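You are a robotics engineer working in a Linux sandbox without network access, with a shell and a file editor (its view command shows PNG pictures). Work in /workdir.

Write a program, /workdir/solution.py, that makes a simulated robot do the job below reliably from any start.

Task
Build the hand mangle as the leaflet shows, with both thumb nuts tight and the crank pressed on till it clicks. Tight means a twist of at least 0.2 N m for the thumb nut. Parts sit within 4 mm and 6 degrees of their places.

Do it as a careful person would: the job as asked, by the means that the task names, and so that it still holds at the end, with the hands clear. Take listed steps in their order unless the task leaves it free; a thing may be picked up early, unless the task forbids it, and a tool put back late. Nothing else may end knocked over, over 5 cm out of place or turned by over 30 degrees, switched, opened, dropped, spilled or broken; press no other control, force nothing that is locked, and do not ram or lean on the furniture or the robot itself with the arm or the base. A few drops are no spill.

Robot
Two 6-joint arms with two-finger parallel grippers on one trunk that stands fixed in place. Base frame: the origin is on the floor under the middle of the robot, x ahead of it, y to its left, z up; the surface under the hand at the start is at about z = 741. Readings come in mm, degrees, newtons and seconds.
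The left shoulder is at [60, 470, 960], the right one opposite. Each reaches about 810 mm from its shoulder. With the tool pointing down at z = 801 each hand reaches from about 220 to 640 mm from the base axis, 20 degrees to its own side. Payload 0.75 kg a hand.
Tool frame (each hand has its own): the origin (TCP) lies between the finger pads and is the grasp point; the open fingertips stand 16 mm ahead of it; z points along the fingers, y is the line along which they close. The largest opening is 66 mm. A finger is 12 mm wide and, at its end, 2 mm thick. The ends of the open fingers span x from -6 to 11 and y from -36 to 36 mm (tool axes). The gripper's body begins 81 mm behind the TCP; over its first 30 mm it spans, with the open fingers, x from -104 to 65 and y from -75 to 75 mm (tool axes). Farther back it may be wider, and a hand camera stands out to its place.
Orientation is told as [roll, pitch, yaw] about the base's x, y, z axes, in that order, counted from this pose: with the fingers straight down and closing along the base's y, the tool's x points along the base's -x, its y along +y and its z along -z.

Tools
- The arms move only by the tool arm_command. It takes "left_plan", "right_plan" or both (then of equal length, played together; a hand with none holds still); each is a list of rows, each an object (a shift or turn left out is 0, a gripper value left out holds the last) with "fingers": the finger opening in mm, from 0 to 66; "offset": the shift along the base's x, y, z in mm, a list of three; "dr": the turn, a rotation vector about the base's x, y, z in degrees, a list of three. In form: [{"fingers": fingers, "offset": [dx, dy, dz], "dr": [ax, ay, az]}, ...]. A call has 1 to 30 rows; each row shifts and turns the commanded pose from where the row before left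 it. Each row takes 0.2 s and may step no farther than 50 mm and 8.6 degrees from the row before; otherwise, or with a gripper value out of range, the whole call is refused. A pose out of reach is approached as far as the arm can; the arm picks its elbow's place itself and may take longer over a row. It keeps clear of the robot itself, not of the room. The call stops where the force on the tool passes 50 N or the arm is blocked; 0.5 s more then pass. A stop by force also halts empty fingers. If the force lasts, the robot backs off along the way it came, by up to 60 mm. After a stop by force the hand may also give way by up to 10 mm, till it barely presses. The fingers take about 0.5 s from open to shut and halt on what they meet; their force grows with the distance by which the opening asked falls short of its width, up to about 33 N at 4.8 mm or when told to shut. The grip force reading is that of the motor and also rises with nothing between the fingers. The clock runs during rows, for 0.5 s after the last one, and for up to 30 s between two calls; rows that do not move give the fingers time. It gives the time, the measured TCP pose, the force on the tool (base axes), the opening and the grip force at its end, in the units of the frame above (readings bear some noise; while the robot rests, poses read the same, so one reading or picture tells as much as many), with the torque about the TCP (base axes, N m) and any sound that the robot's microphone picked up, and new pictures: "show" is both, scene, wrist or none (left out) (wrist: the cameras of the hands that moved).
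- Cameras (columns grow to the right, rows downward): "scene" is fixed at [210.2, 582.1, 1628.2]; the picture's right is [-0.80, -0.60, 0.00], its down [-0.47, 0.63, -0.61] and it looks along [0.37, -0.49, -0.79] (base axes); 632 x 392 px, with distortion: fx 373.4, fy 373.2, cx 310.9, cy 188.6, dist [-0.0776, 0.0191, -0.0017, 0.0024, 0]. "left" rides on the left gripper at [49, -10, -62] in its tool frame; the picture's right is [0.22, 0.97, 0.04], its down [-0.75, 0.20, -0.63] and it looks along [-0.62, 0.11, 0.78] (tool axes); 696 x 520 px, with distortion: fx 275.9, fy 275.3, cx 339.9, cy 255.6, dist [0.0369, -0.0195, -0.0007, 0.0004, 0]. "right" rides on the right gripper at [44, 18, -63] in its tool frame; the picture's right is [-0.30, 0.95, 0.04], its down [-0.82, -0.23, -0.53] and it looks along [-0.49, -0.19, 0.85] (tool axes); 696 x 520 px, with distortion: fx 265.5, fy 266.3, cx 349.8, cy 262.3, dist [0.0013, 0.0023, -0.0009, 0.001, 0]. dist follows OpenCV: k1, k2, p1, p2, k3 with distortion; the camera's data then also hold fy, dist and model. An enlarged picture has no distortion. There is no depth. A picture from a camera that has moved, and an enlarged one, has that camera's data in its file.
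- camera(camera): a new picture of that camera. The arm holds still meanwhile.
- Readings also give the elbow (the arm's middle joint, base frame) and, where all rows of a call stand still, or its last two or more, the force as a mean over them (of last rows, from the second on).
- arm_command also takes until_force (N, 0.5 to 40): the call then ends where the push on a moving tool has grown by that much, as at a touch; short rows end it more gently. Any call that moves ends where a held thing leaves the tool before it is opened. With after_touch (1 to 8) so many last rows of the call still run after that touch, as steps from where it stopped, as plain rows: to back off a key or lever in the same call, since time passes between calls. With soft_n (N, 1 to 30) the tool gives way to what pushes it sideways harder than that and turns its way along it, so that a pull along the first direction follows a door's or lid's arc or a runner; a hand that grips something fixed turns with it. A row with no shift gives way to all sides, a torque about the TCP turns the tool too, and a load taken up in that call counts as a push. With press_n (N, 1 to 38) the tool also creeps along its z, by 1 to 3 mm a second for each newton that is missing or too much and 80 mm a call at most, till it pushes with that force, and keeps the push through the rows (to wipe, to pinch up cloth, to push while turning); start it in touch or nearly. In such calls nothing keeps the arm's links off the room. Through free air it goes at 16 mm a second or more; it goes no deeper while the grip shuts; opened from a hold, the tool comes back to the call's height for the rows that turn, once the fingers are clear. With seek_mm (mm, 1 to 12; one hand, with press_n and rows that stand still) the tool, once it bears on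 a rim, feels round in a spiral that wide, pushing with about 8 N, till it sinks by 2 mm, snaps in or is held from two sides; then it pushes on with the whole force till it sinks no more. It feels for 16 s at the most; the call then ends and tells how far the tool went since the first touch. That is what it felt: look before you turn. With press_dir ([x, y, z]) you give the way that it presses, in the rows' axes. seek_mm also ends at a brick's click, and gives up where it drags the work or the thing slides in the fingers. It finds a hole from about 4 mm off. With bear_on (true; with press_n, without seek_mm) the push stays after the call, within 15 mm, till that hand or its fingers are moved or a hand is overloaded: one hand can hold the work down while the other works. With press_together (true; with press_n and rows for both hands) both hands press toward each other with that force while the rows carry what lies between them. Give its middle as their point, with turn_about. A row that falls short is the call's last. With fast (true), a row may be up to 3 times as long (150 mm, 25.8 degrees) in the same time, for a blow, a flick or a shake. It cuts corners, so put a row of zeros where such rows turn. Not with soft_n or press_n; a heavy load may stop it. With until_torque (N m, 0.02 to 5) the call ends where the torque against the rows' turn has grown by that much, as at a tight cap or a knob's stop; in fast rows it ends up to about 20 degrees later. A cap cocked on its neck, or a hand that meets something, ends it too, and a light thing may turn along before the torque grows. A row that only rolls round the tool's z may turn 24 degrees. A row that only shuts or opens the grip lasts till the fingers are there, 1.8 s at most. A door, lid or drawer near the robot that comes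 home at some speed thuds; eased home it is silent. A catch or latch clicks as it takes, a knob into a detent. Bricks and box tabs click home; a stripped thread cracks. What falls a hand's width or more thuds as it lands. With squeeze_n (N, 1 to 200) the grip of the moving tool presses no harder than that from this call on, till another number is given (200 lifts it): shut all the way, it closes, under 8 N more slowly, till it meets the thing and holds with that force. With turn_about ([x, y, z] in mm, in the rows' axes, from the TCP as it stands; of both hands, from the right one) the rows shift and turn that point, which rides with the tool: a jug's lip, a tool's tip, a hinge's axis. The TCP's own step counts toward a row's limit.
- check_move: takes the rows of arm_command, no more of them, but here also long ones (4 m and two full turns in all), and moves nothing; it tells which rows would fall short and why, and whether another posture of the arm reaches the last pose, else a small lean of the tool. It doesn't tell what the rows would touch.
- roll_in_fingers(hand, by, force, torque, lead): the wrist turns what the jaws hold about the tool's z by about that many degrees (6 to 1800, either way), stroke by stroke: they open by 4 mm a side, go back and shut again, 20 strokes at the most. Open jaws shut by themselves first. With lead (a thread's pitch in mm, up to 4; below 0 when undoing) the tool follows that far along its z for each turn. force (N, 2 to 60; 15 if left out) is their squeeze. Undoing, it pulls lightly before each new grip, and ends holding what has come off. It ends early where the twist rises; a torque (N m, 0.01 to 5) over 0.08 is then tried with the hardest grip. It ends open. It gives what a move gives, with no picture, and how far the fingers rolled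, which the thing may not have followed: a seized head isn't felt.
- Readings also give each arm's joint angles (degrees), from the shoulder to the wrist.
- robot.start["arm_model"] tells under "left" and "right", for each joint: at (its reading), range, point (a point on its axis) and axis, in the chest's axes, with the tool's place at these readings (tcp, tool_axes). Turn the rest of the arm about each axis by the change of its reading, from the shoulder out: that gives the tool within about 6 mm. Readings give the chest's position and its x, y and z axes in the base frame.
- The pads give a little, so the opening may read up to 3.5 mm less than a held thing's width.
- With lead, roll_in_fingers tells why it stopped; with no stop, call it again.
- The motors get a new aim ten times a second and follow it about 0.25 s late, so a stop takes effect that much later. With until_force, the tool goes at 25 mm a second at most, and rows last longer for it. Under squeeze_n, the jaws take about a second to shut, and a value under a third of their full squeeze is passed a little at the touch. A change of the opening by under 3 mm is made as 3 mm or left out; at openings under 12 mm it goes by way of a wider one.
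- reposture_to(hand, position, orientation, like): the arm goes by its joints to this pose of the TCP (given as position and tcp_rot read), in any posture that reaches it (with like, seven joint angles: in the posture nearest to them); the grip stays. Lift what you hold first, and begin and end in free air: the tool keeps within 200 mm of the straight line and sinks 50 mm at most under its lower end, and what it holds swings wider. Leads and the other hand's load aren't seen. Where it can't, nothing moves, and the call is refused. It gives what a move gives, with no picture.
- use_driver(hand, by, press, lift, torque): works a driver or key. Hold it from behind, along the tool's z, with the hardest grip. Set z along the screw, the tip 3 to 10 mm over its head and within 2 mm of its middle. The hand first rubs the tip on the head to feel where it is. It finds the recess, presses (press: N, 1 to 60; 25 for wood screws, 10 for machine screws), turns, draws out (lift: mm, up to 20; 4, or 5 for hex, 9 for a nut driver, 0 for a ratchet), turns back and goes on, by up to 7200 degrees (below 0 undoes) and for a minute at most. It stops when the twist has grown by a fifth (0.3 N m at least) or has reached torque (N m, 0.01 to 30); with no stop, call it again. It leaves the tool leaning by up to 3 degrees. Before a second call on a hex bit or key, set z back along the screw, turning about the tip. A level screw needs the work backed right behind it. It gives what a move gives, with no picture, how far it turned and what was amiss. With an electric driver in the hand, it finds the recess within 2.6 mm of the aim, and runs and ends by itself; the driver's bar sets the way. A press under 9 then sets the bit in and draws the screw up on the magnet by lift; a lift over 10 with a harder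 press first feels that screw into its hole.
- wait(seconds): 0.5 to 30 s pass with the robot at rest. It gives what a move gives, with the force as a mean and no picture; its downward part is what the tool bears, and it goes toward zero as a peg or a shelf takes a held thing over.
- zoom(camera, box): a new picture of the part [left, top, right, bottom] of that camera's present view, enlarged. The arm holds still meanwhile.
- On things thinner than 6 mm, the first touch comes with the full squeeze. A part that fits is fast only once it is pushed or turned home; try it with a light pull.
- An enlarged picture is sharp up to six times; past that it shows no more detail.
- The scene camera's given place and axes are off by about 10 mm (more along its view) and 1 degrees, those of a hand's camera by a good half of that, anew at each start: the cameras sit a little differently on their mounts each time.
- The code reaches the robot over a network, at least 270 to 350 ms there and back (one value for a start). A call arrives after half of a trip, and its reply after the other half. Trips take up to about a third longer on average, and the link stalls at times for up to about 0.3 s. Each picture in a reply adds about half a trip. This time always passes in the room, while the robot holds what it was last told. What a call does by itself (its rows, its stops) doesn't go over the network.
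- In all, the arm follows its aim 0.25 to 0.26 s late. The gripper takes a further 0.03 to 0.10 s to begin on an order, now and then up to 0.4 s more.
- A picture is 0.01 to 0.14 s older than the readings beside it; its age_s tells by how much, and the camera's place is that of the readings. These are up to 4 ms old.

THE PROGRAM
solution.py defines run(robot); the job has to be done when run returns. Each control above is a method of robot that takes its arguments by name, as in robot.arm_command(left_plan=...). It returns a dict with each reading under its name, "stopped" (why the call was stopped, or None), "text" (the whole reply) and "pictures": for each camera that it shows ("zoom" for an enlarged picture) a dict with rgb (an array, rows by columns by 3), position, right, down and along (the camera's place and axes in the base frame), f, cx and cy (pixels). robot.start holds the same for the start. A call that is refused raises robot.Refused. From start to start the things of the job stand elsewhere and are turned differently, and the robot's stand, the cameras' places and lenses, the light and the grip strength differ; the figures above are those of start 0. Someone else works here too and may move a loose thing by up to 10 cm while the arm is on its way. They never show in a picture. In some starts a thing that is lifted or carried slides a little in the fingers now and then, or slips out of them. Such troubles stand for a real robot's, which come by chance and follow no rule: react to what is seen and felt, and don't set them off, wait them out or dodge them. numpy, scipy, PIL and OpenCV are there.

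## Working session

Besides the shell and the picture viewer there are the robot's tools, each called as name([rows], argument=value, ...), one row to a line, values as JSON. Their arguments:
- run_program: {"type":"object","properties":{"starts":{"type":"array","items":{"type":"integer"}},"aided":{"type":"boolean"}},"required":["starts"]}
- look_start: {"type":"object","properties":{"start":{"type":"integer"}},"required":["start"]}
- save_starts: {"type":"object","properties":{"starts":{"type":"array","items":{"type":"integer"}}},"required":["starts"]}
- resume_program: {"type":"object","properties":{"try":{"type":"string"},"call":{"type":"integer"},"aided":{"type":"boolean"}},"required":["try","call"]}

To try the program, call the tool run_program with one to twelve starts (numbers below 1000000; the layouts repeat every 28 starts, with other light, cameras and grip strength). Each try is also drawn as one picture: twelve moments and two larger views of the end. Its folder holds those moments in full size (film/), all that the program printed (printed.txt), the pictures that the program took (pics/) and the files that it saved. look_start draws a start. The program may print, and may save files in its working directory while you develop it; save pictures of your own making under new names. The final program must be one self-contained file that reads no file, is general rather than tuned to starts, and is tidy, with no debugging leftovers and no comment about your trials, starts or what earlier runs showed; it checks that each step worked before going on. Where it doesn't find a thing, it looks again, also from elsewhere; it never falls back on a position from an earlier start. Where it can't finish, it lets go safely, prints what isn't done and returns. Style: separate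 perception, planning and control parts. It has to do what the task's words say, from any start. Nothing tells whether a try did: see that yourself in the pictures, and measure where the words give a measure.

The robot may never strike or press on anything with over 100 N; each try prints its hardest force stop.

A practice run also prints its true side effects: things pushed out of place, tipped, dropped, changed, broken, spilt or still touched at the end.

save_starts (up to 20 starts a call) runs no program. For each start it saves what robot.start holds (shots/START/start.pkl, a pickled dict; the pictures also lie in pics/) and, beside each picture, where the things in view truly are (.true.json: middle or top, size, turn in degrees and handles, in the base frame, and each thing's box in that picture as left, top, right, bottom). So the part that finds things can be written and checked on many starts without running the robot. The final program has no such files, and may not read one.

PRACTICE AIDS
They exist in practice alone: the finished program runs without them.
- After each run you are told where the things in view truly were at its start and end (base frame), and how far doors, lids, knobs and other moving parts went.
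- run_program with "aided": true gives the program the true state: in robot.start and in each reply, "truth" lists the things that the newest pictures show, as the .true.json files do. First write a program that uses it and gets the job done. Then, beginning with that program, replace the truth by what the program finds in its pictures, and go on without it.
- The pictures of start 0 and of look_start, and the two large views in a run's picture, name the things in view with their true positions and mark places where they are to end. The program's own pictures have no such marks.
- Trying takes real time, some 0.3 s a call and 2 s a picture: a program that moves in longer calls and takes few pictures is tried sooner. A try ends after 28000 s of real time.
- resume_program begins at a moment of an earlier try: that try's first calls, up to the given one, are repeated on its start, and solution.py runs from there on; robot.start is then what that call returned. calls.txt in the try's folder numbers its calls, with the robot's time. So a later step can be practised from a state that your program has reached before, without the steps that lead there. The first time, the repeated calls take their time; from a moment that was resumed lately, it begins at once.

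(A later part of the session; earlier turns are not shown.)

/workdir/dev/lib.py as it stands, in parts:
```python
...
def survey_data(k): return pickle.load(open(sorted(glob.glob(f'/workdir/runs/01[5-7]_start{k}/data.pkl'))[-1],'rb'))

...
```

```bash
cd /workdir; cat src/f1_plan.py src/f2_plan.py src/f3_route.py src/g1_servo.py
```

```text
# =============================================================================
# Planning: clearance and grips
# =============================================================================

STANDOFF = 75.0
HEADROOM = 18.0


class Room:
    """What hands and carried parts have to keep clear of."""

    FAR = 25.0

    def __init__(self, scene, *without, extra=()):
        self.level = scene.level
        self.table = scene.the(TABLE).solids[0]
        self.boards = [thing.solids[0] for thing in scene.things if thing.kind in BOARDS]
        self.bodies = [*STAND, *scene.bodies(*without), *extra]

    @classmethod
    def gaps(cls, centres, radii, solids):
        """For each set of balls, its least gap to the solids."""
        sets, count = centres.shape[:2]
        centres, radii = centres.reshape(-1, 3), np.tile(radii, sets)
        order = np.argsort(centres[:, 2] - radii)
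        centres, radii = centres[order], radii[order]
        lows, highs = (centres - radii[:, None] - cls.FAR).T.copy(), (centres + radii[:, None] + cls.FAR).T.copy()
        gaps = np.full(sets, cls.FAR)
        for solid in solids:
            low, high = solid.box
            n = np.searchsorted(lows[2], high[2])
            near = np.flatnonzero((lows[0, :n] < high[0]) & (highs[0, :n] > low[0]) & (lows[1, :n] < high[1]) & (highs[1, :n] > low[1]))
            if len(near):
                np.minimum.at(gaps, order[near] // count, solid.distance(centres[near]) - radii[near])
        return gaps

    def clearance(self, hand, tools, balls):
        """For each tool pose, how far the balls on it and the forearm keep from the bodies, and from the floors."""
        centres = (tools[:, :3, :3] @ balls[:, :3].T + tools[:, :3, 3:]).transpose(0, 2, 1)
        joints = hand.linkage.chain(hand.linkage.joints(tools))[1]
        forearm = joints[:, 3:4] + np.array([[0.15], [0.3], [0.5]]) * (joints[:, 2:3] - joints[:, 3:4])
        centres, radii = np.concatenate([centres, forearm], 1), np.r_[balls[:, 3], 34, 34, 34]
        floors = np.minimum((centres[..., 2] - radii).min(1) - self.level, self.gaps(centres, radii, self.boards))
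        return self.gaps(centres, radii, self.bodies), floors


def shortfall(value, wanted, least):
    """A cost that is 0 at the wanted value, 1 at the least one and infinite below that."""
    return np.where(value < least, np.inf, (np.maximum(wanted - value, 0) / (wanted - least)) ** 2)


def lean_of(directions):
    return np.arccos(np.clip(-directions[..., 2], -1, 1))


@lru_cache(maxsize=None)
def family_costs(gripper, kind):
    """What each family of grips costs by itself; infinite where the part is in the hand's way."""
    pinches, grips = kind.grips
    balls = np.array([gripper.balls(pinch.width + 8) for pinch in pinches])
    centres = balls[..., :3] @ grips[:, 0, :3, :3].transpose(0, 2, 1) + grips[:, :1, :3, 3]
    clear = Room.gaps(centres, balls[0, :, 3], kind.shape.solids) > 2
    return np.where(clear, [pinch.cost for pinch in pinches], np.inf)


@dataclass(eq=False)
class Stop:
    """A pose at which a part is taken or left, and the shift that takes it clear of there.

    play is how much wider than the part the fingers open; skew turns and tilts them against it.
    """
    pose: np.ndarray
    way: np.ndarray
    toll: float = 0.0
    seat: Seat = None
    play: float = 14.0
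    skew: tuple = (0.0, 0.0)

    def opening(self, pinch):
        return min(pinch.width + self.play, WIDEST)

    def tools(self, grips):
        tools = self.pose @ grips
        if any(self.skew):
            tips = tools[:, :3] @ (PAD_MIDDLE, 0, FINGERTIP - 4, 1)
            tilts = Rotation.from_rotvec(self.skew[1] * unit(np.cross(Z, tools[:, :3, 1]))).as_matrix()
            tools[:, :3, 3] -= tips
            tools[:, :3] = spins(2, self.skew[0]) @ tilts @ tools[:, :3]
            tools[:, :3, 3] += tips
        return tools


class Grips:
    """The grips on a part by family and symmetry; if it is held, the last family is the present grip."""

    def __init__(self, scene, thing):
        self.kind, self.hands = thing.kind, list(scene.hands.values())
        self.pinches, self.poses = thing.kind.grips
        self.own = np.array([family_costs(hand.gripper, thing.kind) / 2 for hand in self.hands])
        self.holders = np.array([hand.held is thing for hand in self.hands])
        for hand in itertools.compress(self.hands, self.holders):
            self.pinches = [*self.pinches, hand.pinch]
            self.poses = np.r_[self.poses, [np.array(thing.kind.symmetries) @ inverse(thing.local)]]
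            self.own = np.c_[self.own, np.where(self.holders, 0.0, np.inf)]

    def present(self):
        costs = np.full((*self.own.shape, self.poses.shape[1]), np.inf)
        costs[self.holders, -1, 0] = 0
        return np.concatenate(costs)

    def costs(self, stop, room=None):
        """What the grips cost at a stop, with a row for each hand and family; without a room only reach counts."""
        return np.concatenate([self._costs(hand, own, stop, room) for hand, own in zip(self.hands, self.own)])

    def _costs(self, hand, own, stop, room):
        costs = np.repeat(own[:, None], self.poses.shape[1], 1)
        downward = self.poses[..., :3, :3].transpose(0, 1, 3, 2) @ -stop.pose[2, :3]
        costs[(downward[..., 2] < -0.05) | (np.abs(downward[..., 1]) > (1.1 if stop.seat else 0.5))] = np.inf
        if norm(stop.pose[:3, 3] - hand.linkage.shoulder) > 830 + self.kind.shape.radius:
            costs[:] = np.inf
        lifts = [shift(*(share * stop.way + HEADROOM * unit(stop.way))) for share in (1, 0.6, 0.2)]

        def reach(tools, _):
            slack = Linkage.slack(hand.posture(tools))
            good = slack > 0.7
            if good.any():
                others = np.array([lifts[0] @ tools[good], tools[good] @ shift(z=-STANDOFF)])
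                slack[good] = np.minimum(slack[good], Linkage.slack(hand.posture(others)).min(0))
            view = lean_of(tools[:, :3, :3] @ unit(-hand.gripper.lens))
            return 3 * shortfall(slack, 1.7, 0.7) + (lean_of(tools[:, :3, 2]) / (55 * DEG)) ** 2 + (view / (60 * DEG)) ** 4

        def crowding(tools, families):
            cost, openings = np.zeros(len(tools)), np.array([stop.opening(self.pinches[family]) for family in families])
            for opening in np.unique(openings):
                alike = tools[openings == opening]
                path = np.concatenate([alike @ shift(z=-back) for back in (0, 20, 45, STANDOFF)] + [lift @ alike for lift in lifts])
                bodies, floors = (gap.reshape(-1, len(alike)).min(0) for gap in room.clearance(hand, path, hand.gripper.balls(opening)))
                cost[openings == opening] = 4 * shortfall(bodies + 3 * bool(stop.seat), 12, 2) + 2 * shortfall(floors, 5, -1)
            return cost

        for rule in (reach, crowding) if room else (reach,):
            left = np.isfinite(costs)
            if left.any():
                costs[left] += rule(stop.tools(self.poses[left]), np.nonzero(left)[0])
        return costs
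# =============================================================================
# Planning: carrying parts, by way of the table where one grip won't do
# =============================================================================

class FloorMap:
    """For each cell of the table, the height of the floor and how far it runs on level and free."""

    CELL = 3.0
    LOW, SIZE = np.array([150, -750]), (500, 230)

    def __init__(self, room, bodies):
        self.height = np.zeros(self.SIZE, np.float32)
        for solid in (room.table, *room.boards):
            self._paint(solid, solid.box[1][2])
        for solid in bodies:
            self._paint(solid, 0)
        self.free = sum(self.CELL * cv2.distanceTransform(np.uint8(self.height == height), cv2.DIST_L2, 5)
                        for height in np.unique(self.height)[1:])

    def _paint(self, solid, height):
        cells = np.rint((solid.vertices[:, :2] - self.LOW) / self.CELL).astype(np.int32)
        cv2.fillConvexPoly(self.height, cv2.convexHull(cells), float(height))

    def cells(self, points):
        cells = np.clip(np.rint((points[..., :2] - self.LOW) / self.CELL).astype(int), 0, np.array(self.SIZE[::-1]) - 1)
        return cells[..., 1], cells[..., 0]


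def footprint(points):
    """Points that cover the shadow of a set of points."""
    hull = points[ConvexHull(points[:, :2]).vertices] * (1, 1, 0)
    rim = np.concatenate([np.linspace(a, b, int(norm(b - a) / 12) + 1, endpoint=False) for a, b in zip(hull, np.roll(hull, 1, 0))])
    return np.concatenate([hull.mean(0) + share * (rim - hull.mean(0)) for share in (1, 0.6, 0.2)])


def free_stops(scene, thing, bodies):
    """Poses in which a part can be put down: for each turn of it, the roomiest one in each patch of the table."""
    kind = thing.kind
    chocks = [scene.the(LEFT_BOARD).solids[0]] if kind.shape.radius < 60 else []
    floor = FloorMap(Room(scene), [*bodies, *chocks])
    usual = any(angle_between(thing.pose[:3, :3] @ S[:3, :3] @ kind.downs[0], -Z) < 0.7 for S in kind.symmetries)
    patches = np.array(list(itertools.product(range(230, 680, 56), range(-616, 616, 56), [0])))
    places = patches[:, None] + np.array(list(itertools.product(range(0, 56, 14), range(0, 56, 14), [0])))
    stops = []
    for number, down in enumerate(kind.downs[1:] if kind is POST else kind.downs[:1 if usual else None]):
        for yaw in np.arange(0, kind.span(down) - 0.01, (15 if kind.shape.radius > 60 else 30) * DEG):
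            rest = turn(Z, yaw) @ kind.rest(down)
            free = floor.free[floor.cells(places[:, :, None] + footprint(apply(rest, kind.shape.vertices)))].min(2)
            for patch, gaps in zip(places, free):
                if gaps.max() >= 12:
                    place = patch[gaps.argmax()]
                    toll = 5 + 2 * shortfall(gaps.max(), 30, 12) + 3 * bool(number)
                    stops.append(Stop(shift(*place[:2], floor.height[floor.cells(place)]) @ rest, 12 * Z, toll))
    return stops


@dataclass
class Carry:
    """One pick and put: grip is the tool's pose on the part as it is taken, goal the part's pose as it is left."""
    hand: Hand
    pinch: Pinch
    source: Stop
    grip: np.ndarray
    stop: Stop
    goal: np.ndarray


def origins(thing):
    """The ways to take a part from where it lies: squarely, with little play, or askew."""
    way = (30 if thing.kind is POST else 15) * Z
    skews = [skew for skew in itertools.product((0, -20, 20, -38, 38), (0, -12, 12, -22, 22)) if any(skew)]
    return [Stop(thing.pose, way), Stop(thing.pose, way, 2, play=7),
            *(Stop(thing.pose, way, 5 + (yaw / 20) ** 2 + (tilt / 12) ** 2, None, 18 + 0.4 * abs(yaw), (yaw * DEG, tilt * DEG))
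              for yaw, tilt in skews)]


def plan_carries(scene, thing, goals, future=(), goal_room=None, direct=False):
    """The cheapest carries that bring a part to one of the goals, and their cost.

    The search is a shortest path over stops; a stop's clearance is only worked out once a path leads through it.
    Given solids that will be there in future, the part is first put down clear of them.
    """
    grips, room, later = Grips(scene, thing), Room(scene, thing), Room(scene, thing, extra=future)
    starts = origins(thing)[:1 if grips.holders.any() else None]
    stops, first, last = [*starts, *goals], len(starts), len(starts) + len(goals)
    exact = {0: grips.present()} if grips.holders.any() else {}
    costs = []

    def cheapest(most):
        table, tolls = np.array(costs), np.array([stop.toll for stop in stops])
        reached = np.where(np.arange(len(stops)) < first, tolls, np.inf)
        paths, best = [[] for _ in stops], (np.inf, [])
        for length in range(most):
            sources = (reached[:, None] + table).argmin(0)
            totals = reached[sources] + table[sources, np.arange(table.shape[1])] + table
            reached = totals.min(1) + tolls
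            paths = [paths[sources[way]] + [(sources[way], way, end)] for end, way in enumerate(totals.argmin(1))]
            end = first + reached[first:last].argmin()
            if length >= bool(future) and reached[end] < best[0]:
                best = (reached[end], paths[end])
            reached[:last] = np.inf
        return best

    def search(most):
        costs.extend(exact[n].min(1) if n in exact else grips.costs(stops[n]).min(1) + 0.4 for n in range(len(costs), len(stops)))
        while True:
            cost, path = cheapest(most)
            unchecked = {n for source, _, end in path for n in (source, end)} - set(exact)
            if not unchecked:
                return cost, path
            for n in unchecked:
                exact[n] = grips.costs(stops[n], room if n < first else (goal_room or room) if n < last else later)
                costs[n] = exact[n].min(1)

    cost, path = search(1)
    if not direct and cost > np.min(costs[:first]) + np.min(costs[first:]) + 6:
        stops += free_stops(scene, thing, later.bodies)
        if thing.kind is LONG_ROLLER and not grips.holders.any():
            stops.append(Stop(turn(Z, np.pi, thing.pose[:3, 3]) @ thing.pose, 15 * Z, 4))
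        cost, path = search(4)
    carries = []
    for source, way, end in path:
        hand, family = divmod(way, len(grips.pinches))
        taken, left = (grips.poses[family, exact[n][way].argmin()] for n in (source, end))
        grip = inverse(thing.pose) @ stops[source].tools(taken[None])[0]
        carries.append(Carry(grips.hands[hand], grips.pinches[family], stops[source], grip, stops[end], stops[end].pose @ left @ inverse(taken)))
    return carries, cost


def seat_stops(base, seat):
    return [Stop(base @ seat.place @ entry, base[:3, :3] @ seat.way, norm(rotation_vector(entry)), seat, 5) for entry in seat.entries]


def plan_base_shift(scene):
    """Where to slide the base so that the arms reach its top well, and the loose parts that lie in the way."""
    base = scene.the(BASE)
    loose = [thing for thing in scene.things if thing.loose]
    room = Room(scene, *(thing for thing in scene.things if thing.kind not in FIXTURES))
    floor, points = FloorMap(room, room.bodies), footprint(BASE.shape.vertices)
    least = min(floor.free[floor.cells(apply(base.pose, points))].min(), 9)
    into_table = inverse(scene.the(TABLE).pose)

    def strain(T):
        wrists = apply(T, [(-POST_X, POST_Y, 430), (POST_X, POST_Y, 430)])
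        excess = [max(0.0, norm(wrist - hand.linkage.shoulder) - 595) for wrist, hand in zip(wrists, scene.hands.values())]
        front = apply(into_table @ T, (0, -65, 0))[1]
        return (excess[0] / 20) ** 2 + (excess[1] / 30) ** 2 + (max(0.0, 125 - front) / 25) ** 2

    options = []
    for x, y, yaw in itertools.product(range(-160, 41, 10), range(-80, 81, 10), np.arange(-24, 25, 4) * DEG):
        T = moved(base.pose, np.array([x, y, 0, 0, 0, yaw]), base.pose[:3, 3])
        if floor.free[floor.cells(apply(T, points))].min() >= least:
            options.append((strain(T) + 2 + np.hypot(x, y) / 100 + abs(yaw) * 3, T))
    best = (strain(base.pose), base.pose, [])
    for cost, T in sorted(options, key=lambda option: option[0]):
        if cost > best[0]:
            break
        way = np.concatenate([apply(blend(base.pose, T, share), points) for share in (0.25, 0.5, 0.75)])
        if floor.free[floor.cells(way)].min() >= least - FloorMap.CELL:
            lane = base_lane(base.pose, T)
            blocking = [thing for thing in loose if lane.distance(apply(thing.pose, thing.kind.shape.skin)).min() < 0]
            best = min(best, (cost + 0.6 * len(blocking), T, blocking), key=lambda option: option[0])
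    return best[1:]


def base_lane(*poses):
    """The space that the base needs to slide between these poses."""
    return Solid(np.concatenate([apply(T, corners((-156, -78, -20), (156, 72, 60))) for T in poses]))
# =============================================================================
# Planning: routes through free air
# =============================================================================

def stride(linkage, postures):
    """The length of each step between postures, in mm, with turns counted at the rate that the arm allows."""
    tools = linkage.tool(np.asarray(postures))
    cosine = ((tools[1:, :3, :3] * tools[:-1, :3, :3]).sum((1, 2)) - 1) / 2
    return np.maximum(norm(np.diff(tools[:, :3, 3], axis=0), axis=1), np.arccos(np.clip(cosine, -1, 1)) * 50 / (8.6 * DEG))


def joint_line(a, b, hump=0.0):
    """Postures from a to b, with the shoulder raised by the hump half way."""
    shares = np.linspace(0, 1, int((np.abs(b - a) @ (600, 500, 400, 250, 250, 200) + 600 * hump) / 35) + 2)[:, None]
    return a + shares * (b - a) - hump * np.sin(np.pi * shares) * np.eye(6)[1]


def plan_route(scene, hand, start, end):
    """Postures that lead from one to another well clear of things, one for each row of a command."""
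    others = [solid.placed(other.tool.pose) for other in scene.hands.values() if other is not hand
              for solid in other.gripper.solids(other.opening)]
    room, balls = Room(scene, hand.held, extra=others), hand.gripper.balls(hand.opening)
    if hand.held:
        balls = np.r_[balls, np.pad(apply(hand.held.local, hand.held.kind.shape.skin), ((0, 0), (0, 1)))]

    def gaps(postures):
        return np.minimum(*room.clearance(hand, hand.tool_at(postures), balls))

    least = min(5.0, gaps(np.array([start, end])).min() - 1.5)
    stiffest = min(0.2, Linkage.slack(np.array([start, end])).min() - 0.05)

    def cost(postures):
        if Linkage.slack(postures).min() < stiffest:
            return np.inf
        risk = 1 + 40 * shortfall(gaps(postures), Room.FAR, least)
        return (stride(hand.linkage, postures) + 1e-6) @ np.maximum(risk[1:], risk[:-1])

    def exits(q):
        tool = hand.tool_at(q)
        inward = unit((hand.linkage.shoulder - tool[:3, 3]) * (1, 1, 0))
        ways = [q[None]] + [joint_line(q, q - angle * DEG * np.eye(6)[1]) for angle in (10, 20, 35)]
        for way, length in itertools.product((Z, -tool[:3, 2], unit(Z + inward), inward), (50, 120, 200)):
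            ways.append(hand.posture(np.array([shift(*way * step) @ tool for step in np.linspace(0, length, length // 20 + 1)])))
        return [(price, way) for price, way in zip(map(cost, ways), ways) if np.isfinite(price)]

    options = []
    for (out_cost, out), (in_cost, into), hump in itertools.product(exits(start), exits(end), np.array([0, 12, 25, 40]) * DEG):
        between = joint_line(out[-1], into[-1], hump)
        options.append((out_cost + in_cost + stride(hand.linkage, between).sum(), out_cost + in_cost, out, between, into))
    best, route = np.inf, None
    for bound, ends, out, between, into in sorted(options, key=lambda option: option[0]):
        if bound > best - 100:
            break
        total = ends + cost(between)
        if total < best:
            best, route = total, np.r_[out, between, into[::-1]]
    if route is None:
        raise Trouble(f'the {hand.name} arm finds no free route')
    pace = np.clip(2 * gaps(route), 16, 45)
    ticks = np.r_[0, np.cumsum(stride(hand.linkage, route) / np.minimum(pace[1:], pace[:-1]))]
    rows = np.linspace(0, ticks[-1], int(ticks[-1]) + 2)[1:]
    return np.transpose([np.interp(rows, ticks, angles) for angles in route.T])
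# =============================================================================
# Control: moving the arms
# =============================================================================

class Servo:
    """Learns how far the soft joints trail their command, and commands them so that they end where they should.

    A joint trails by its sag under the arm's and the load's weight, and by its play against the way it last moved.
    A Kalman filter tracks these, and the error of the commanded pose as it is counted here.
    """

    GIVE = np.array([1.3, 0.22, 0.25, 5.5, 1.55, 5.5]) * DEG
    SCATTER = np.array([0.07, 0.1, 0.1, 0.07, 0.07, 0.07]) * DEG

    def __init__(self, linkage, q):
        self.linkage = linkage
        sag, play = [0, 0.16, 0.16, 0.75, 0.45, 2.0], [0.13, 0.56, 0.4, 0.16, 0.18, 0.14]
        self.state = np.r_[np.zeros(6), sag, play, 0] * DEG
        self.covariance = np.diag((0.25 * self.state) ** 2)
        self.heading = np.zeros(6)
        self.command = None
        self.restart(q)

    def _terms(self, q):
        """The matrix that turns the state into each joint's lag."""
        axes, points, tool = self.linkage.chain(q)
        weights = [(0.8, (points[1] + points[2]) / 2, 2), (0.7, 0.4 * points[2] + 0.6 * points[3], 3),
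                   (0.7, apply(tool, (-10, 0, -115)), 6), (1.0, tool[:3, 3], 6)]
        *own, load = [-9.81e-3 * mass * np.cross(axes, centre - points)[:, 2] * (np.arange(6) < bearers)
                      for mass, centre, bearers in weights]
        friction = np.r_[1, 0.5 + 0.115 * abs(sum(own)[1]), 1, 1, 1, 1]
        return np.c_[np.zeros((6, 6)), np.diag(sum(own)), -np.diag(friction * self.heading), self.GIVE * load]

    def _forget(self, index, errors):
        self.covariance[index, :] = self.covariance[:, index] = 0
        self.covariance[index, index] = np.square(errors)

    def restart(self, q):
        """Works the commanded pose out anew from a posture in free air."""
        self.rebase(self.linkage.tool(q - self._terms(q) @ self.state))

    def rebase(self, command):
        """Takes a guess at the commanded pose, after a call that has changed it by itself."""
        self.command = command
        self._forget(np.arange(6), np.repeat([5.0, 0.8 * DEG], 3))

    def carry(self, mass):
        self.state[-1] = mass
        self._forget([-1], 0.5 * mass)

    @property
    def aim(self):
        """The posture in which the arm would rest in free air."""
        q = self.linkage.joints(self.command)
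        return q + self._terms(q + self._terms(q) @ self.state) @ self.state

    def rows(self, postures):
        """The rows of an arm command that lead from the aim through these postures."""
        rows, before = [], self.aim
        for q in postures:
            self.heading = np.clip(self.heading + (q - before) / (0.04 * DEG), -1, 1)
            command = self.linkage.tool(q - self._terms(q) @ self.state)
            step = twist_between(self.command, command, self.command[:3, 3])
            pieces = int(max(norm(step[:3]) / 49.5, norm(step[3:]) / (8.5 * DEG))) + 1
            rows += pieces * [{'offset': (step[:3] / pieces).tolist(), 'dr': (step[3:] / pieces / DEG).tolist()}]
            self.covariance[:3, :3] += np.eye(3) * (0.12 / len(postures) + 0.012 + 0.002 * norm(step[:3]))
            self.command, before = command, q
        return rows

    def learn(self, q):
        """Takes in the posture at which a move through free air has ended."""
        to_joints = np.linalg.solve(self.linkage.jacobian(q, self.command[:3, 3]),
                                    block_diag(np.eye(3), self.command[:3, :3]))
        terms = np.c_[to_joints, self._terms(q)[:, 6:]]
        shake = 0.11 * DEG * to_joints[:, 3:]
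        spread = terms @ self.covariance @ terms.T + np.diag(self.SCATTER ** 2) + shake @ shake.T
        gain = np.linalg.solve(spread, terms @ self.covariance).T
        self.state += gain @ wrap(q - self.aim)
        self.covariance -= gain @ spread @ gain.T
        self.command = shift(*self.state[:3]) @ self.command @ pose(rotation=rotation_matrix(self.state[3:6]))
        self.state[:6] = 0
```

```bash
cd /workdir/dev; cat lib.py ed.py st.py pl0.py run_survey.py v1.py top.py; ls ../runs; df -h /workdir | tail -1
```

```text
import glob,pickle,sys,os,time
sys.path.insert(0,'/workdir')
def _load():
    for f in sorted(glob.glob('/workdir/src/*.py')):
        exec(compile(open(f).read(),f,'exec'),globals())
_load()
from mont import mont
np.set_printoptions(precision=2,suppress=True,linewidth=170)
def campose(c):
    A=np.array([c['right'],c['down'],c['along']],float).T
    u,_,v=np.linalg.svd(A)
    return pose(c['position'],u@v)
def draw(pic,items,scale=1,screens=()):
    im=pic.rgb.copy()
    if scale!=1: im=cv2.resize(im,None,fx=scale,fy=scale,interpolation=cv2.INTER_CUBIC)
    for it in items:
        sh,T=it[:2];col=it[2] if len(it)>2 else (0,255,255)
        o=Outline(pic,sh,T,screens,900)
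        for u in (o.pixels+.5)*scale-.5:
            x,y=int(round(u[0])),int(round(u[1]))
            if 0<=y<im.shape[0] and 0<=x<im.shape[1]: im[y,x]=col
    return im
def fit_params(make,g,obs,free,iters=4,reach=5,verbose=True):
    """obs: list of [pictures, T, screens]; joint pose+parameter fit. make(g)->Shape"""
    for it in range(iters):
        sh=make(g);H=np.eye(len(free))*0.3;b=np.zeros(len(free))
        alt=[]
        for k in free:
            g2=dict(g);g2[k]+=0.01;alt.append(make(g2))
        for o in obs:
            pics,T,scr=o;pv=apply(T,sh.middle)
            f=refine_pose(pics,sh,T,T,pv,freedom(pv,3,2),scr,reaches=(reach,));T=o[1]=f.pose
            Js=[];rs=[];ws=[]
            for p in pics:
                ol=Outline(p,sh,T,scr,900)
                if len(ol)==0: continue
                eye=apply(inverse(T),p.eye);E=sh.edges(eye)
                from scipy.spatial import cKDTree
                idx=cKDTree(E[:,:3]).query(apply(inverse(T),ol.points))[1]
                J=ol.jacobian(pv);cols=[]
                for a in alt:
                    E2=a.edges(eye)
                    d=(E2[idx,:3]-E[idx,:3]) if len(E2)==len(E) else E2[cKDTree(E2[:,:3]).query(E[idx,:3])[1],:3]-E[idx,:3]
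                    cols.append((J[:,:3]*(d@T[:3,:3].T)).sum(1)/0.01)
                off,st=ol.nearby_edges(reach);L=st*np.exp(-.5*(off/(reach/2.5))**2);k=(np.arange(len(ol)),L.argmax(1))
                Js.append(np.c_[J,np.array(cols).T]);rs.append(off[k]);ws.append(L[k]*ol.weights/np.hypot(.5,.12*norm(J[:,:3],axis=1))**2*.2)
            if not Js: continue
            J=np.concatenate(Js);r=np.concatenate(rs);w=np.concatenate(ws)
            A=J.T@(J*w[:,None]);v=J.T@(w*r);A[:6,:6]+=np.diag([.01]*3+[100]*3)
            Ai=np.linalg.inv(A[:6,:6]);H+=A[6:,6:]-A[6:,:6]@Ai@A[:6,6:];b+=v[6:]-A[6:,:6]@Ai@v[:6]
        d=np.linalg.solve(H,b)
        for k,x in zip(free,d): g[k]+=1.3*x
    if verbose: print({k:(round(float(g[k]),2),round(float(s),2)) for k,s in zip(free,np.sqrt(np.diag(np.linalg.inv(H))))})
    return g
import mini
def FK(h,q): p,R=mini.fk(h,q);return pose(p,R)
_s0=pickle.load(open('/workdir/shots/0/start.pkl','rb'))
M0={h:inverse(pose(_s0[h+'_position'],mini.rpy2R(_s0[h+'_tcp_rot'])))@campose(_s0['pictures'][h]) for h in('left','right')}
def truecam0(h,c):
    T=campose(c)@inverse(M0[h]);q=mini.ik(h,T[:3,3],T[:3,:3])
    return FK(h,q+mini.OFF[h])@M0[h]@shift(-1.3,-2,-3)
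def unjpg(c):
    c=dict(c);c['rgb']=cv2.imdecode(c['jpg'],1)[...,::-1].copy();return c
def survey_data(k): return pickle.load(open(sorted(glob.glob(f'/workdir/runs/01[5-7]_start{k}/data.pkl'))[-1],'rb'))

os.system('rm -f /workdir/m.png')
def sub(f,a,b):
    f='/workdir/src/'+f if not f.startswith('/') else f
    import glob;f=glob.glob(f+'*')[0]
    s=open(f).read();assert s.count(a)==1,(f,a,s.count(a));open(f,'w').write(s.replace(a,b))
def between(f,a,b,new):
    "replace from the start of a up to (not including) b; b None = end of file"
    import glob;f=glob.glob('/workdir/src/'+f+'*')[0]
    s=open(f).read();assert s.count(a)==1,(f,a,s.count(a));i=s.index(a);j=len(s) if b is None else s.index(b,i+1)
    open(f,'w').write(s[:i]+new+s[j:])
from lib import *
from layouts import layout
import io
def truth_pose(t):
    n=t['name'];c=np.array(t['centre']);y=t['yaw']*DEG
    return c,y
def make_scene(k):
    D=survey_data(k);S=Scene(D['start']);shots=[]
    for h,hand in S.hands.items():
        cs=[unjpg(cs[0]) for hh,cs in D['log'][1:] if hh==h];hand.align_camera(cs);shots+=[Shot(hand,c) for c in cs]
    S.calibrate(shots);return S,shots
ORDER=[LEAFLET,RIGHT_BOARD,LEFT_BOARD,POST,POST,LONG_ROLLER,SHORT_ROLLER,BAR,PAN,SHELF,RED,RED,BEECH,BEECH,BLACK,BLACK,WASHER,WASHER,NUT,NUT,SPRING,SPRING,CRANK]
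KINDS={k.name:k for k in ORDER+[BASE,TABLE]}
def dump(o,f):
    P=pickle.Pickler(open(f,'wb'));P=type('P',(pickle.Pickler,),dict(persistent_id=lambda s,o:o.name if isinstance(o,Kind) else None))(open(f,'wb'));P.dump(o)
def undump(f):
    return type('U',(pickle.Unpickler,),dict(persistent_load=lambda s,n:KINDS[n]))(open(f,'rb')).load()
if __name__=='__main__':
    import resource
    for k in map(int,sys.argv[1:]):
        t=time.time();S,shots=make_scene(k);t1=time.time();miss=S.take_stock(shots,ORDER);S.find_table(shots);S.things[-1].match=0;L=layout(k);s=''
        off=S.the(BASE).middle-L[0]['centre']
        for th in S.things[1:]:
            d=[norm(th.middle-off-x['centre']) for x in L if x['name'].endswith(th.kind.name)]
            s+=' %s %d%s'%(th.kind.name[:3]+th.kind.name[-1],th.match*100,('!' if th.pose[2,2]<.9 and th.kind.downs[0][2]==-1 and 'roll' not in th.kind.name else '')+('(%d)'%min(d) if d else ''))
        print(k,'%.0f+%.0f s'%(t1-t,time.time()-t1),resource.getrusage(0).ru_maxrss//1024,'MB',[m.name for m in miss],s,flush=True);dump(S,f'scene_{k}.pkl');del shots
from top import *
def desc(cs,th):
    return ' '.join('%s%d%s/%d(%d,%d)'%(c.hand.name[0].upper(),[i for i,p in enumerate(th.kind.pinches) if p is c.pinch][0],'~%d,%d'%tuple(np.array(c.source.skew)/DEG) if any(c.source.skew) else '',lean_of((c.goal@c.grip)[:3,2])/DEG,*c.goal[:2,3]) for c in cs)
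def put(S,th,T): th.local=inverse(th.parent.pose)@T
def why(S,th,goals):
    R=Room(S,th);G=Grips(S,th);f=lambda st,r:'/'.join('%.0f'%x for x in np.min([G.costs(s,r).reshape(2,-1).min(1) for s in st],0))
    return '[at %d,%d,%d reach %s pick %s put %s]'%(*th.pose[:2,3],yaw_of(th.pose)/DEG,f(origins(th)[:1],None),f(origins(th)[:1],R),f(goals,R))
def simulate(S,verbose=True):
    B=S.the(BASE);steps=leaflet_steps();seats=sum(steps,[]);t=time.time();ims=[]
    T,block=plan_base_shift(S);print('base',B.pose[:2,3],round(yaw_of(B.pose)/DEG),'->',T[:2,3],round(yaw_of(T)/DEG),[b.kind.name for b in block],'%.1fs'%(time.time()-t))
    ims.append(topview(S,[],.5))
    pairs=[p for step in steps for p in zip(step,sorted([o for o in S.things if o.kind is step[0].kind],key=lambda o:-o.middle[1]))]
    for i,(seat,th) in enumerate(pairs):
        t=time.time()
        ex=BASE.shape.placed(T)+[so for s,_ in pairs[:i] for so in s.kind.shape.placed(T@s.place)]
        R=Room(S,B,*[o for _,o in pairs[:i+1]],extra=ex);G=Grips(S,th)
        later=min(G.costs(o,R).min()+o.toll for o in origins(th)[:2])
        if th in block or later>4:
            cs,c=plan_carries(S,th,seat_stops(T,seat),ex+[base_lane(B.pose,T)],Room(S,*[o for o in S.things if o.kind not in FIXTURES],extra=ex))
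            if c>10 or th not in block: print('  clear',th.kind.name,'%.1f %.1f'%(later,c),desc(cs,th),'%.0fs'%(time.time()-t),'' if cs else why(S,th,seat_stops(T,seat)))
            if cs: put(S,th,cs[0].goal)
    put(S,B,T);ims.append(topview(S,[],.5));out=[]
    for step in steps:
        ths=sorted([o for o in S.things if o.kind is step[0].kind],key=lambda o:-o.middle[1])
        for seat,th in zip(step,ths):
            t=time.time();cs,c=plan_carries(S,th,seat_stops(T,seat));out.append('%s %.0f %s%s'%(th.kind.name[:5],c,desc(cs,th)+why(S,th,seat_stops(T,seat)) if c>6*len(cs) or th.kind is POST and c>3 else '*'*(len(cs)-1),' %.0fs'%(time.time()-t) if time.time()-t>5 else ''))
            put(S,th,T@seat.place);th.seat=seat
    print('  '+'| '.join(o for o in out if '[' in o or o[-1]=='s'),'staged',''.join(out).count('*'),flush=True)
    return ims
if __name__=='__main__':
    ims=[]
    for k in map(int,sys.argv[1:]):
        print(k,end=' ');ims+=simulate(undump(f'scene_{k}.pkl'))
    mont(ims,2,'../m.png')
import pickle
SURVEY={'right':[(290,-490,1070,-140,5,130),(450,-560,1100,-180,0,90),(350,-100,1070,-30,35,170),(390,-140,1060,-10,30,-20),(440,0,1040,100,40,150),(560,-170,1100,60,30,140),(520,-230,1040,110,50,-160),(400,-270,1050,60,50,-170),(340,-340,1080,-80,10,-170)],
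'left':[(500,480,1060,110,5,-150),(500,140,1040,30,40,140),(380,120,1030,60,25,170),(350,0,1030,-30,40,0),(390,130,1050,-100,45,-120),(480,190,1080,-90,50,170),(290,430,1100,-80,50,-110)]}
def run(robot):
    np.set_printoptions(suppress=True,precision=1)
    last=dict(robot.start);log=[];truth=[]
    lk={h:Linkage(np.add(last['arm_model'][h]['point'][1],last['chest position'])) for h in SURVEY}
    rd=lambda h:lk[h].joints(pose(last[h+'_position'],Rotation.from_euler('xyz',last[h+'_tcp_rot'],degrees=True).as_matrix()@DOWNWARD))
    sv={h:Servo(lk[h],rd(h)) for h in SURVEY}
    def go(h,v):
        a,b=sv[h].aim,lk[h].joints(leaning(*v))
        for n in range(2,99):
            Q=np.linspace(a,b,n);T=lk[h].tool(Q);tw=np.array([twist_between(A,B,A[:3,3]) for A,B in zip(T,T[1:])])
            if norm(tw[:,:3],axis=1).max()<46 and norm(tw[:,3:],axis=1).max()<8*DEG: break
        rows=sv[h].rows(Q[1:])
        for i in range(0,len(rows),30): last.update(robot.arm_command(**{h+'_plan':rows[i:i+30]}))
        print(h,v,twist_between(T[-1],lk[h].tool(rd(h)),T[-1,:3,3])*[1,1,1,57,57,57],last['stopped'],last['time_s']);sv[h].learn(rd(h))
    def pic(h,box=None):
        r=robot.zoom(camera=h,box=box) if box else robot.camera(camera=h);c=dict(r['pictures']['zoom' if box else h])
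        truth.append((last['time_s'],r.get('truth')))
        c['jpg']=cv2.imencode('.jpg',c.pop('rgb')[...,::-1],[cv2.IMWRITE_JPEG_QUALITY,97,cv2.IMWRITE_JPEG_SAMPLING_FACTOR,cv2.IMWRITE_JPEG_SAMPLING_FACTOR_444])[1];return c
    go('left',(280,500,1100,0,0));go('right',(280,-500,1100,0,0))
    log.append(('scene',[pic('scene')]))
    for h in SURVEY:
        for v in SURVEY[h]:
            go(h,v);log.append((h,[pic(h),pic(h,[0,0,368,275]),pic(h,[328,0,696,275])]))
        go(h,(280,500 if h=='left' else -500,1100,0,0))
    pickle.dump(dict(log=log,truth=truth,start=robot.start),open('data.pkl','wb'))
from st import *
def shots_for(S,k):
    D=survey_data(k);return [Shot(S.hands[h],unjpg(cs[0])) for h,cs in D['log'][1:]]
def crops(shots,shape,T,n=5,size=300,over=True):
    out=[]
    for s in sorted(shots,key=lambda s:-s.sight(shape,T))[:n]:
        px=s.pixels(apply(T,shape.vertices));c=(px.min(0)+px.max(0))/2;r=(px.max(0)-px.min(0)).max()*.62+6;sc=size/(2*r)
        im=draw(s,[(shape,T)] if over else [],sc);out.append(cv2.getRectSubPix(im,(size,size),tuple(np.rint(c*sc)+.5)))
    return np.hstack(out)
if __name__=='__main__':
    rows=[]
    for a in sys.argv[1:]:
        k,n=a.split(':');k=int(k);S=undump(f'scene_{k}.pkl');sh=shots_for(S,k)
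        for t in S.things:
            if t.kind.name.startswith(n): rows.append(crops(sh,t.kind.shape,t.pose))
    cv2.imwrite('../m.png',np.vstack(rows)[...,::-1])
from v1 import *
def topview(S,shots,sc=0.9,z=15):
    xs=np.arange(860,150,-1/sc);ys=np.arange(640,-720,-1/sc);P=np.stack([*np.meshgrid(xs,ys,indexing='ij'),np.full((len(xs),len(ys)),S.level+z)],-1)
    im=np.zeros(P.shape,np.uint8);best=np.zeros(P.shape[:2])
    for s in shots:
        px=s.pixels(P).astype(np.float32);m=cv2.remap(s.mask(),px,None,cv2.INTER_NEAREST)*(s.local(P)[...,2]>50);w=m/norm(P-s.eye,axis=-1)**3*(s.eye[2]-S.level)**2
        c=cv2.remap(s.rgb,px,None,cv2.INTER_LINEAR);im[w>best]=c[w>best];best=np.maximum(best,w)
    if not shots: im[:]=60
    uv=lambda p:np.rint(np.stack([(640-p[...,1])*sc,(860-p[...,0])*sc],-1)).astype(np.int32)
    for t in S.things:
        for so in t.solids: cv2.polylines(im,[cv2.convexHull(uv(so.vertices))],True,(0,255,255),1)
        cv2.putText(im,t.kind.name.split()[0 if 'bear' in t.kind.name or 'roll' in t.kind.name else -1],tuple(uv(t.middle)+(12,0)),0,.4,(255,255,0))
    return im
if __name__=='__main__':
    rows=[]
    for k in map(int,sys.argv[1:]):
        S=undump(f'scene_{k}.pkl');rows.append(topview(S,shots_for(S,k)))
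    cv2.imwrite('../m.png',np.vstack(rows)[...,::-1])
002_start0
003_start0
004_start0
005_start0
006_start0
007_start0
008_start0
009_start0
010_start0
011_start0
012_start0
012_start1
012_start2
012_start3
013_start0
014_start0
014_start1
014_start11
014_start13
014_start15
014_start18
014_start2
014_start3
014_start4
014_start5
014_start6
014_start8
015_start0
016_start1
016_start13
016_start15
016_start18
016_start2
016_start3
016_start5
016_start6
016_start8
/dev/vda        252G  2.1G   80G   3% /
```

View /workdir/start0/pics/000_scene.png

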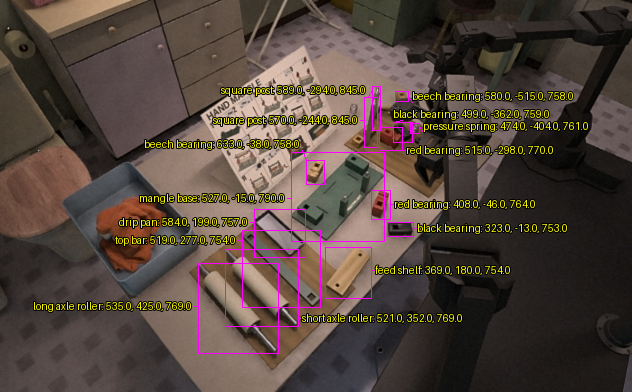

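```bash
cd /workdir/dev; python top.py 0 2; python pl0.py 2 8 2>&1 | tail -20; python top.py 0 2
```

```text
2 base [541.54 -43.82] -99 -> [461.54 -13.82] -87 ['feed shelf', 'black bearing'] 0.2s
  clear beech bearing inf 13.0 R0~0,12/14(314,-42) L1/29(487,105) 1s 
  clear crank 6.9 17.5 R0~0,-12/14(340,-579) R0/37(475,-162) 0s 
  squar 4 R0/67(487,105)[at 555,-259,-1 reach inf/0 pick inf/0 put 0/2]| black 6 R2/0(501,-127)[at 459,-232,103 reach inf/0 pick inf/1 put inf/1] staged 3
8 base [ 486.03 -148.37] -108 -> [ 426.03 -108.37] -84 ['feed shelf', 'thumb nut'] 0.2s
  clear black bearing inf 13.4 R1~-20,0/29(328,-336) R3/21(446,10) 1s 
  drip  8 L2/37(430,-107)[at 594,74,169 reach 0/inf pick 1/inf put 4/1] staged 2
```

View /workdir/m.png

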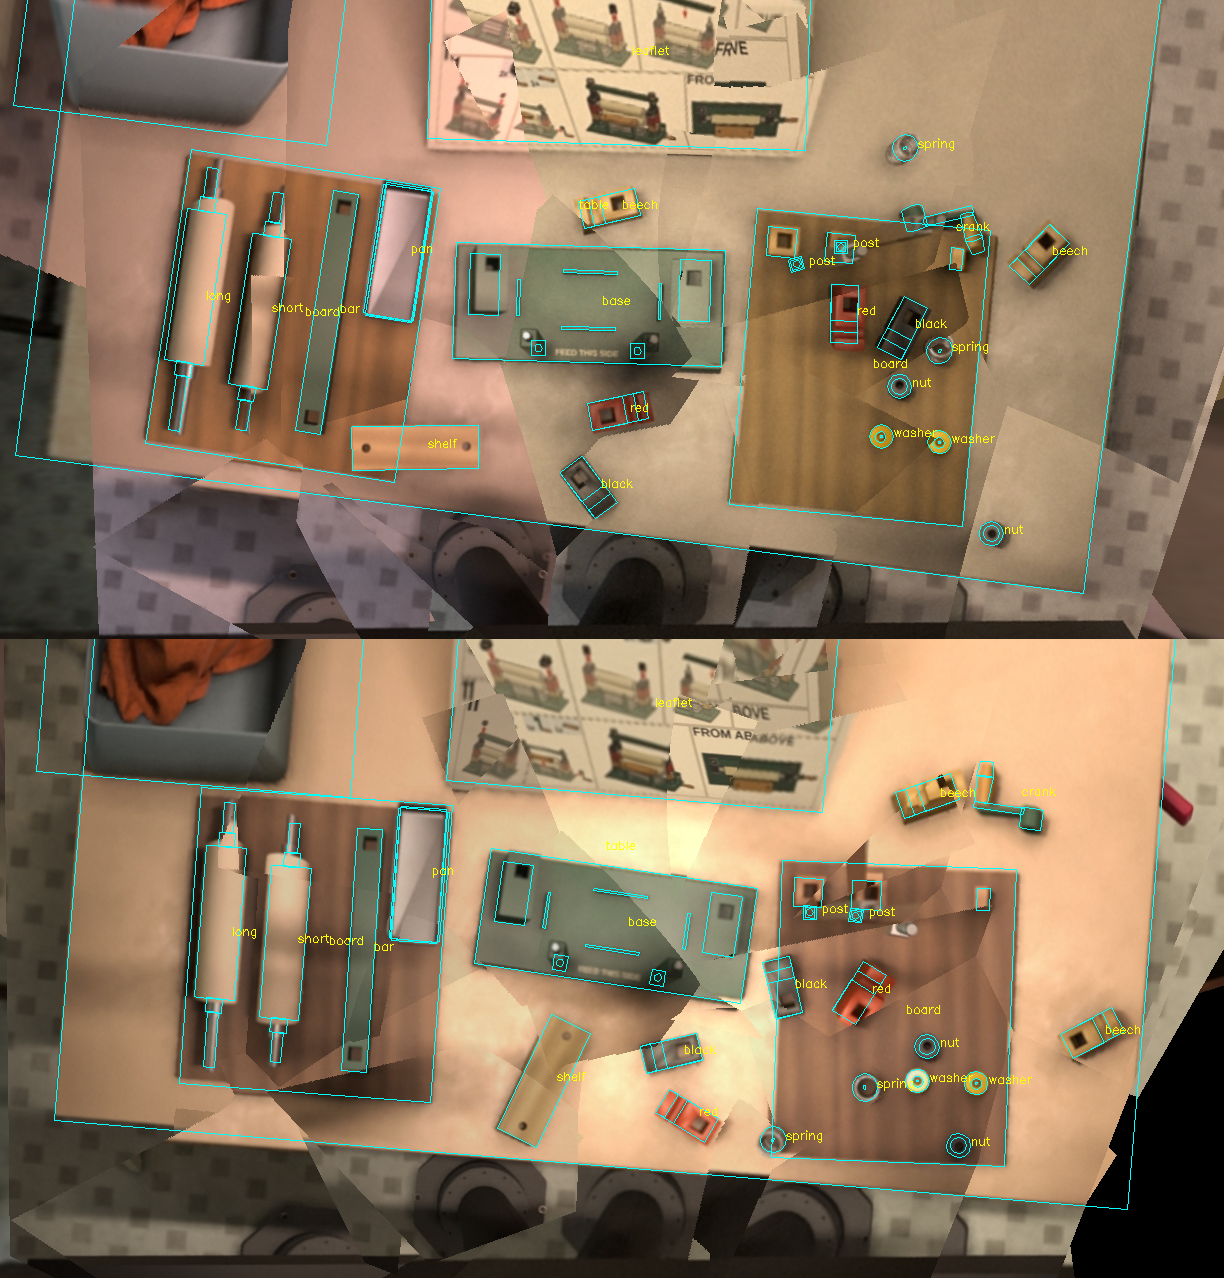

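```bash
cd /workdir/dev; cat layouts.py; cat ../mont.py; ls ../runs/016_start1 ../runs/016_start1/pics | head -30; head -5 ../runs/016_start1/calls.txt; du -sh ../runs/016_start1; python - <<'E'
from lib import *
D=survey_data(0);t=D['truth'][5][1];print(t[:3])
print(D['start'].keys())
E
```

```text
import json,glob,numpy as np
def layout(k):
    out=[]
    for f in glob.glob(f'/workdir/shots/{k}/pics/*.true.json'):
        for t in json.load(open(f))['things']:
            if not any(t['name']==o['name'] and t.get('centre')==o.get('centre') for o in out): out.append(t)
    return out
if __name__=='__main__':
    import collections
    for k in range(20):
        L=layout(k);b=[t for t in L if t['name']=='mangle base'][0]
        print(k,len(L),b['centre'][:2],b['yaw'],b['foot_top_z'][0],[ (t['name'],t.get('centre'),t.get('size'),t.get('yaw')) for t in L if not any(w in t['name'] for w in('mangle base','pan','shelf','top bar','roller','post','ch bearing','d bearing','k bearing','spring','washer','nut','crank'))])
import sys,pickle
from PIL import Image,ImageDraw
def mont(ims,cols,out,labels=None,scale=1.0):
    ims=[i if isinstance(i,Image.Image) else Image.fromarray(i) for i in ims]
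    if scale!=1: ims=[i.resize((int(i.width*scale),int(i.height*scale)),Image.LANCZOS) for i in ims]
    w=max(i.width for i in ims);h=max(i.height for i in ims)
    rows=(len(ims)+cols-1)//cols
    M=Image.new('RGB',(w*cols,h*rows))
    d=ImageDraw.Draw(M)
    for k,i in enumerate(ims):
        M.paste(i,((k%cols)*w,(k//cols)*h))
        if labels: d.text(((k%cols)*w+3,(k//cols)*h+3),str(labels[k]),fill=(255,255,0))
    M.save(out)
if __name__=='__main__':
    out=sys.argv[1];cols=int(sys.argv[2]);sc=float(sys.argv[3])
    mont([Image.open(f).convert('RGB') for f in sys.argv[4:]],cols,out,[f.split('/')[-1] for f in sys.argv[4:]],sc)
../runs/016_start1:
calls.txt
data.pkl
film
film.png
pics
printed.txt
solution.py

../runs/016_start1/pics:
000_left.json
000_left.png
000_right.json
000_right.png
000_scene.json
000_scene.png
004_scene.json
004_scene.png
006_right.json
006_right.png
007_zoom.json
007_zoom.png
008_zoom.json
008_zoom.png
011_right.json
011_right.png
012_zoom.json
012_zoom.png
013_zoom.json
013_zoom.png
1 3.8 s arm_command
2 6.1 s arm_command
3 6.5 s camera
4 10.0 s arm_command
5 10.3 s camera
37M	../runs/016_start1
[{'name': 'mangle base', 'centre': [527.0, -15.0, 790.0], 'size': [300.0, 130.0, 97.0], 'yaw': -92.0, 'tilt': 0, 'foot_top_z': [741.0, 838.0]}, {'name': 'drip pan', 'centre': [584.0, 199.0, 757.0], 'size': [150.0, 56.0, 20.0], 'yaw': 171.0, 'tilt': 0, 'foot_top_z': [747.0, 767.0]}, {'name': 'feed shelf', 'centre': [369.0, 180.0, 754.0], 'size': [140.0, 48.0, 15.0], 'yaw': -90.0, 'tilt': 4, 'foot_top_z': [741.0, 766.0]}]
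dict_keys(['stopped', 'text', 'time_s', 'left_position', 'left_tcp_rot', 'left_ft_force', 'left_torque', 'left_gripper_width', 'left_grasp_force', 'left_joint angles', 'left_elbow', 'right_position', 'right_tcp_rot', 'right_ft_force', 'right_torque', 'right_gripper_width', 'right_grasp_force', 'right_joint angles', 'right_elbow', 'chest position', 'chest axes', 'truth', 'pictures', 'arm_model'])
```

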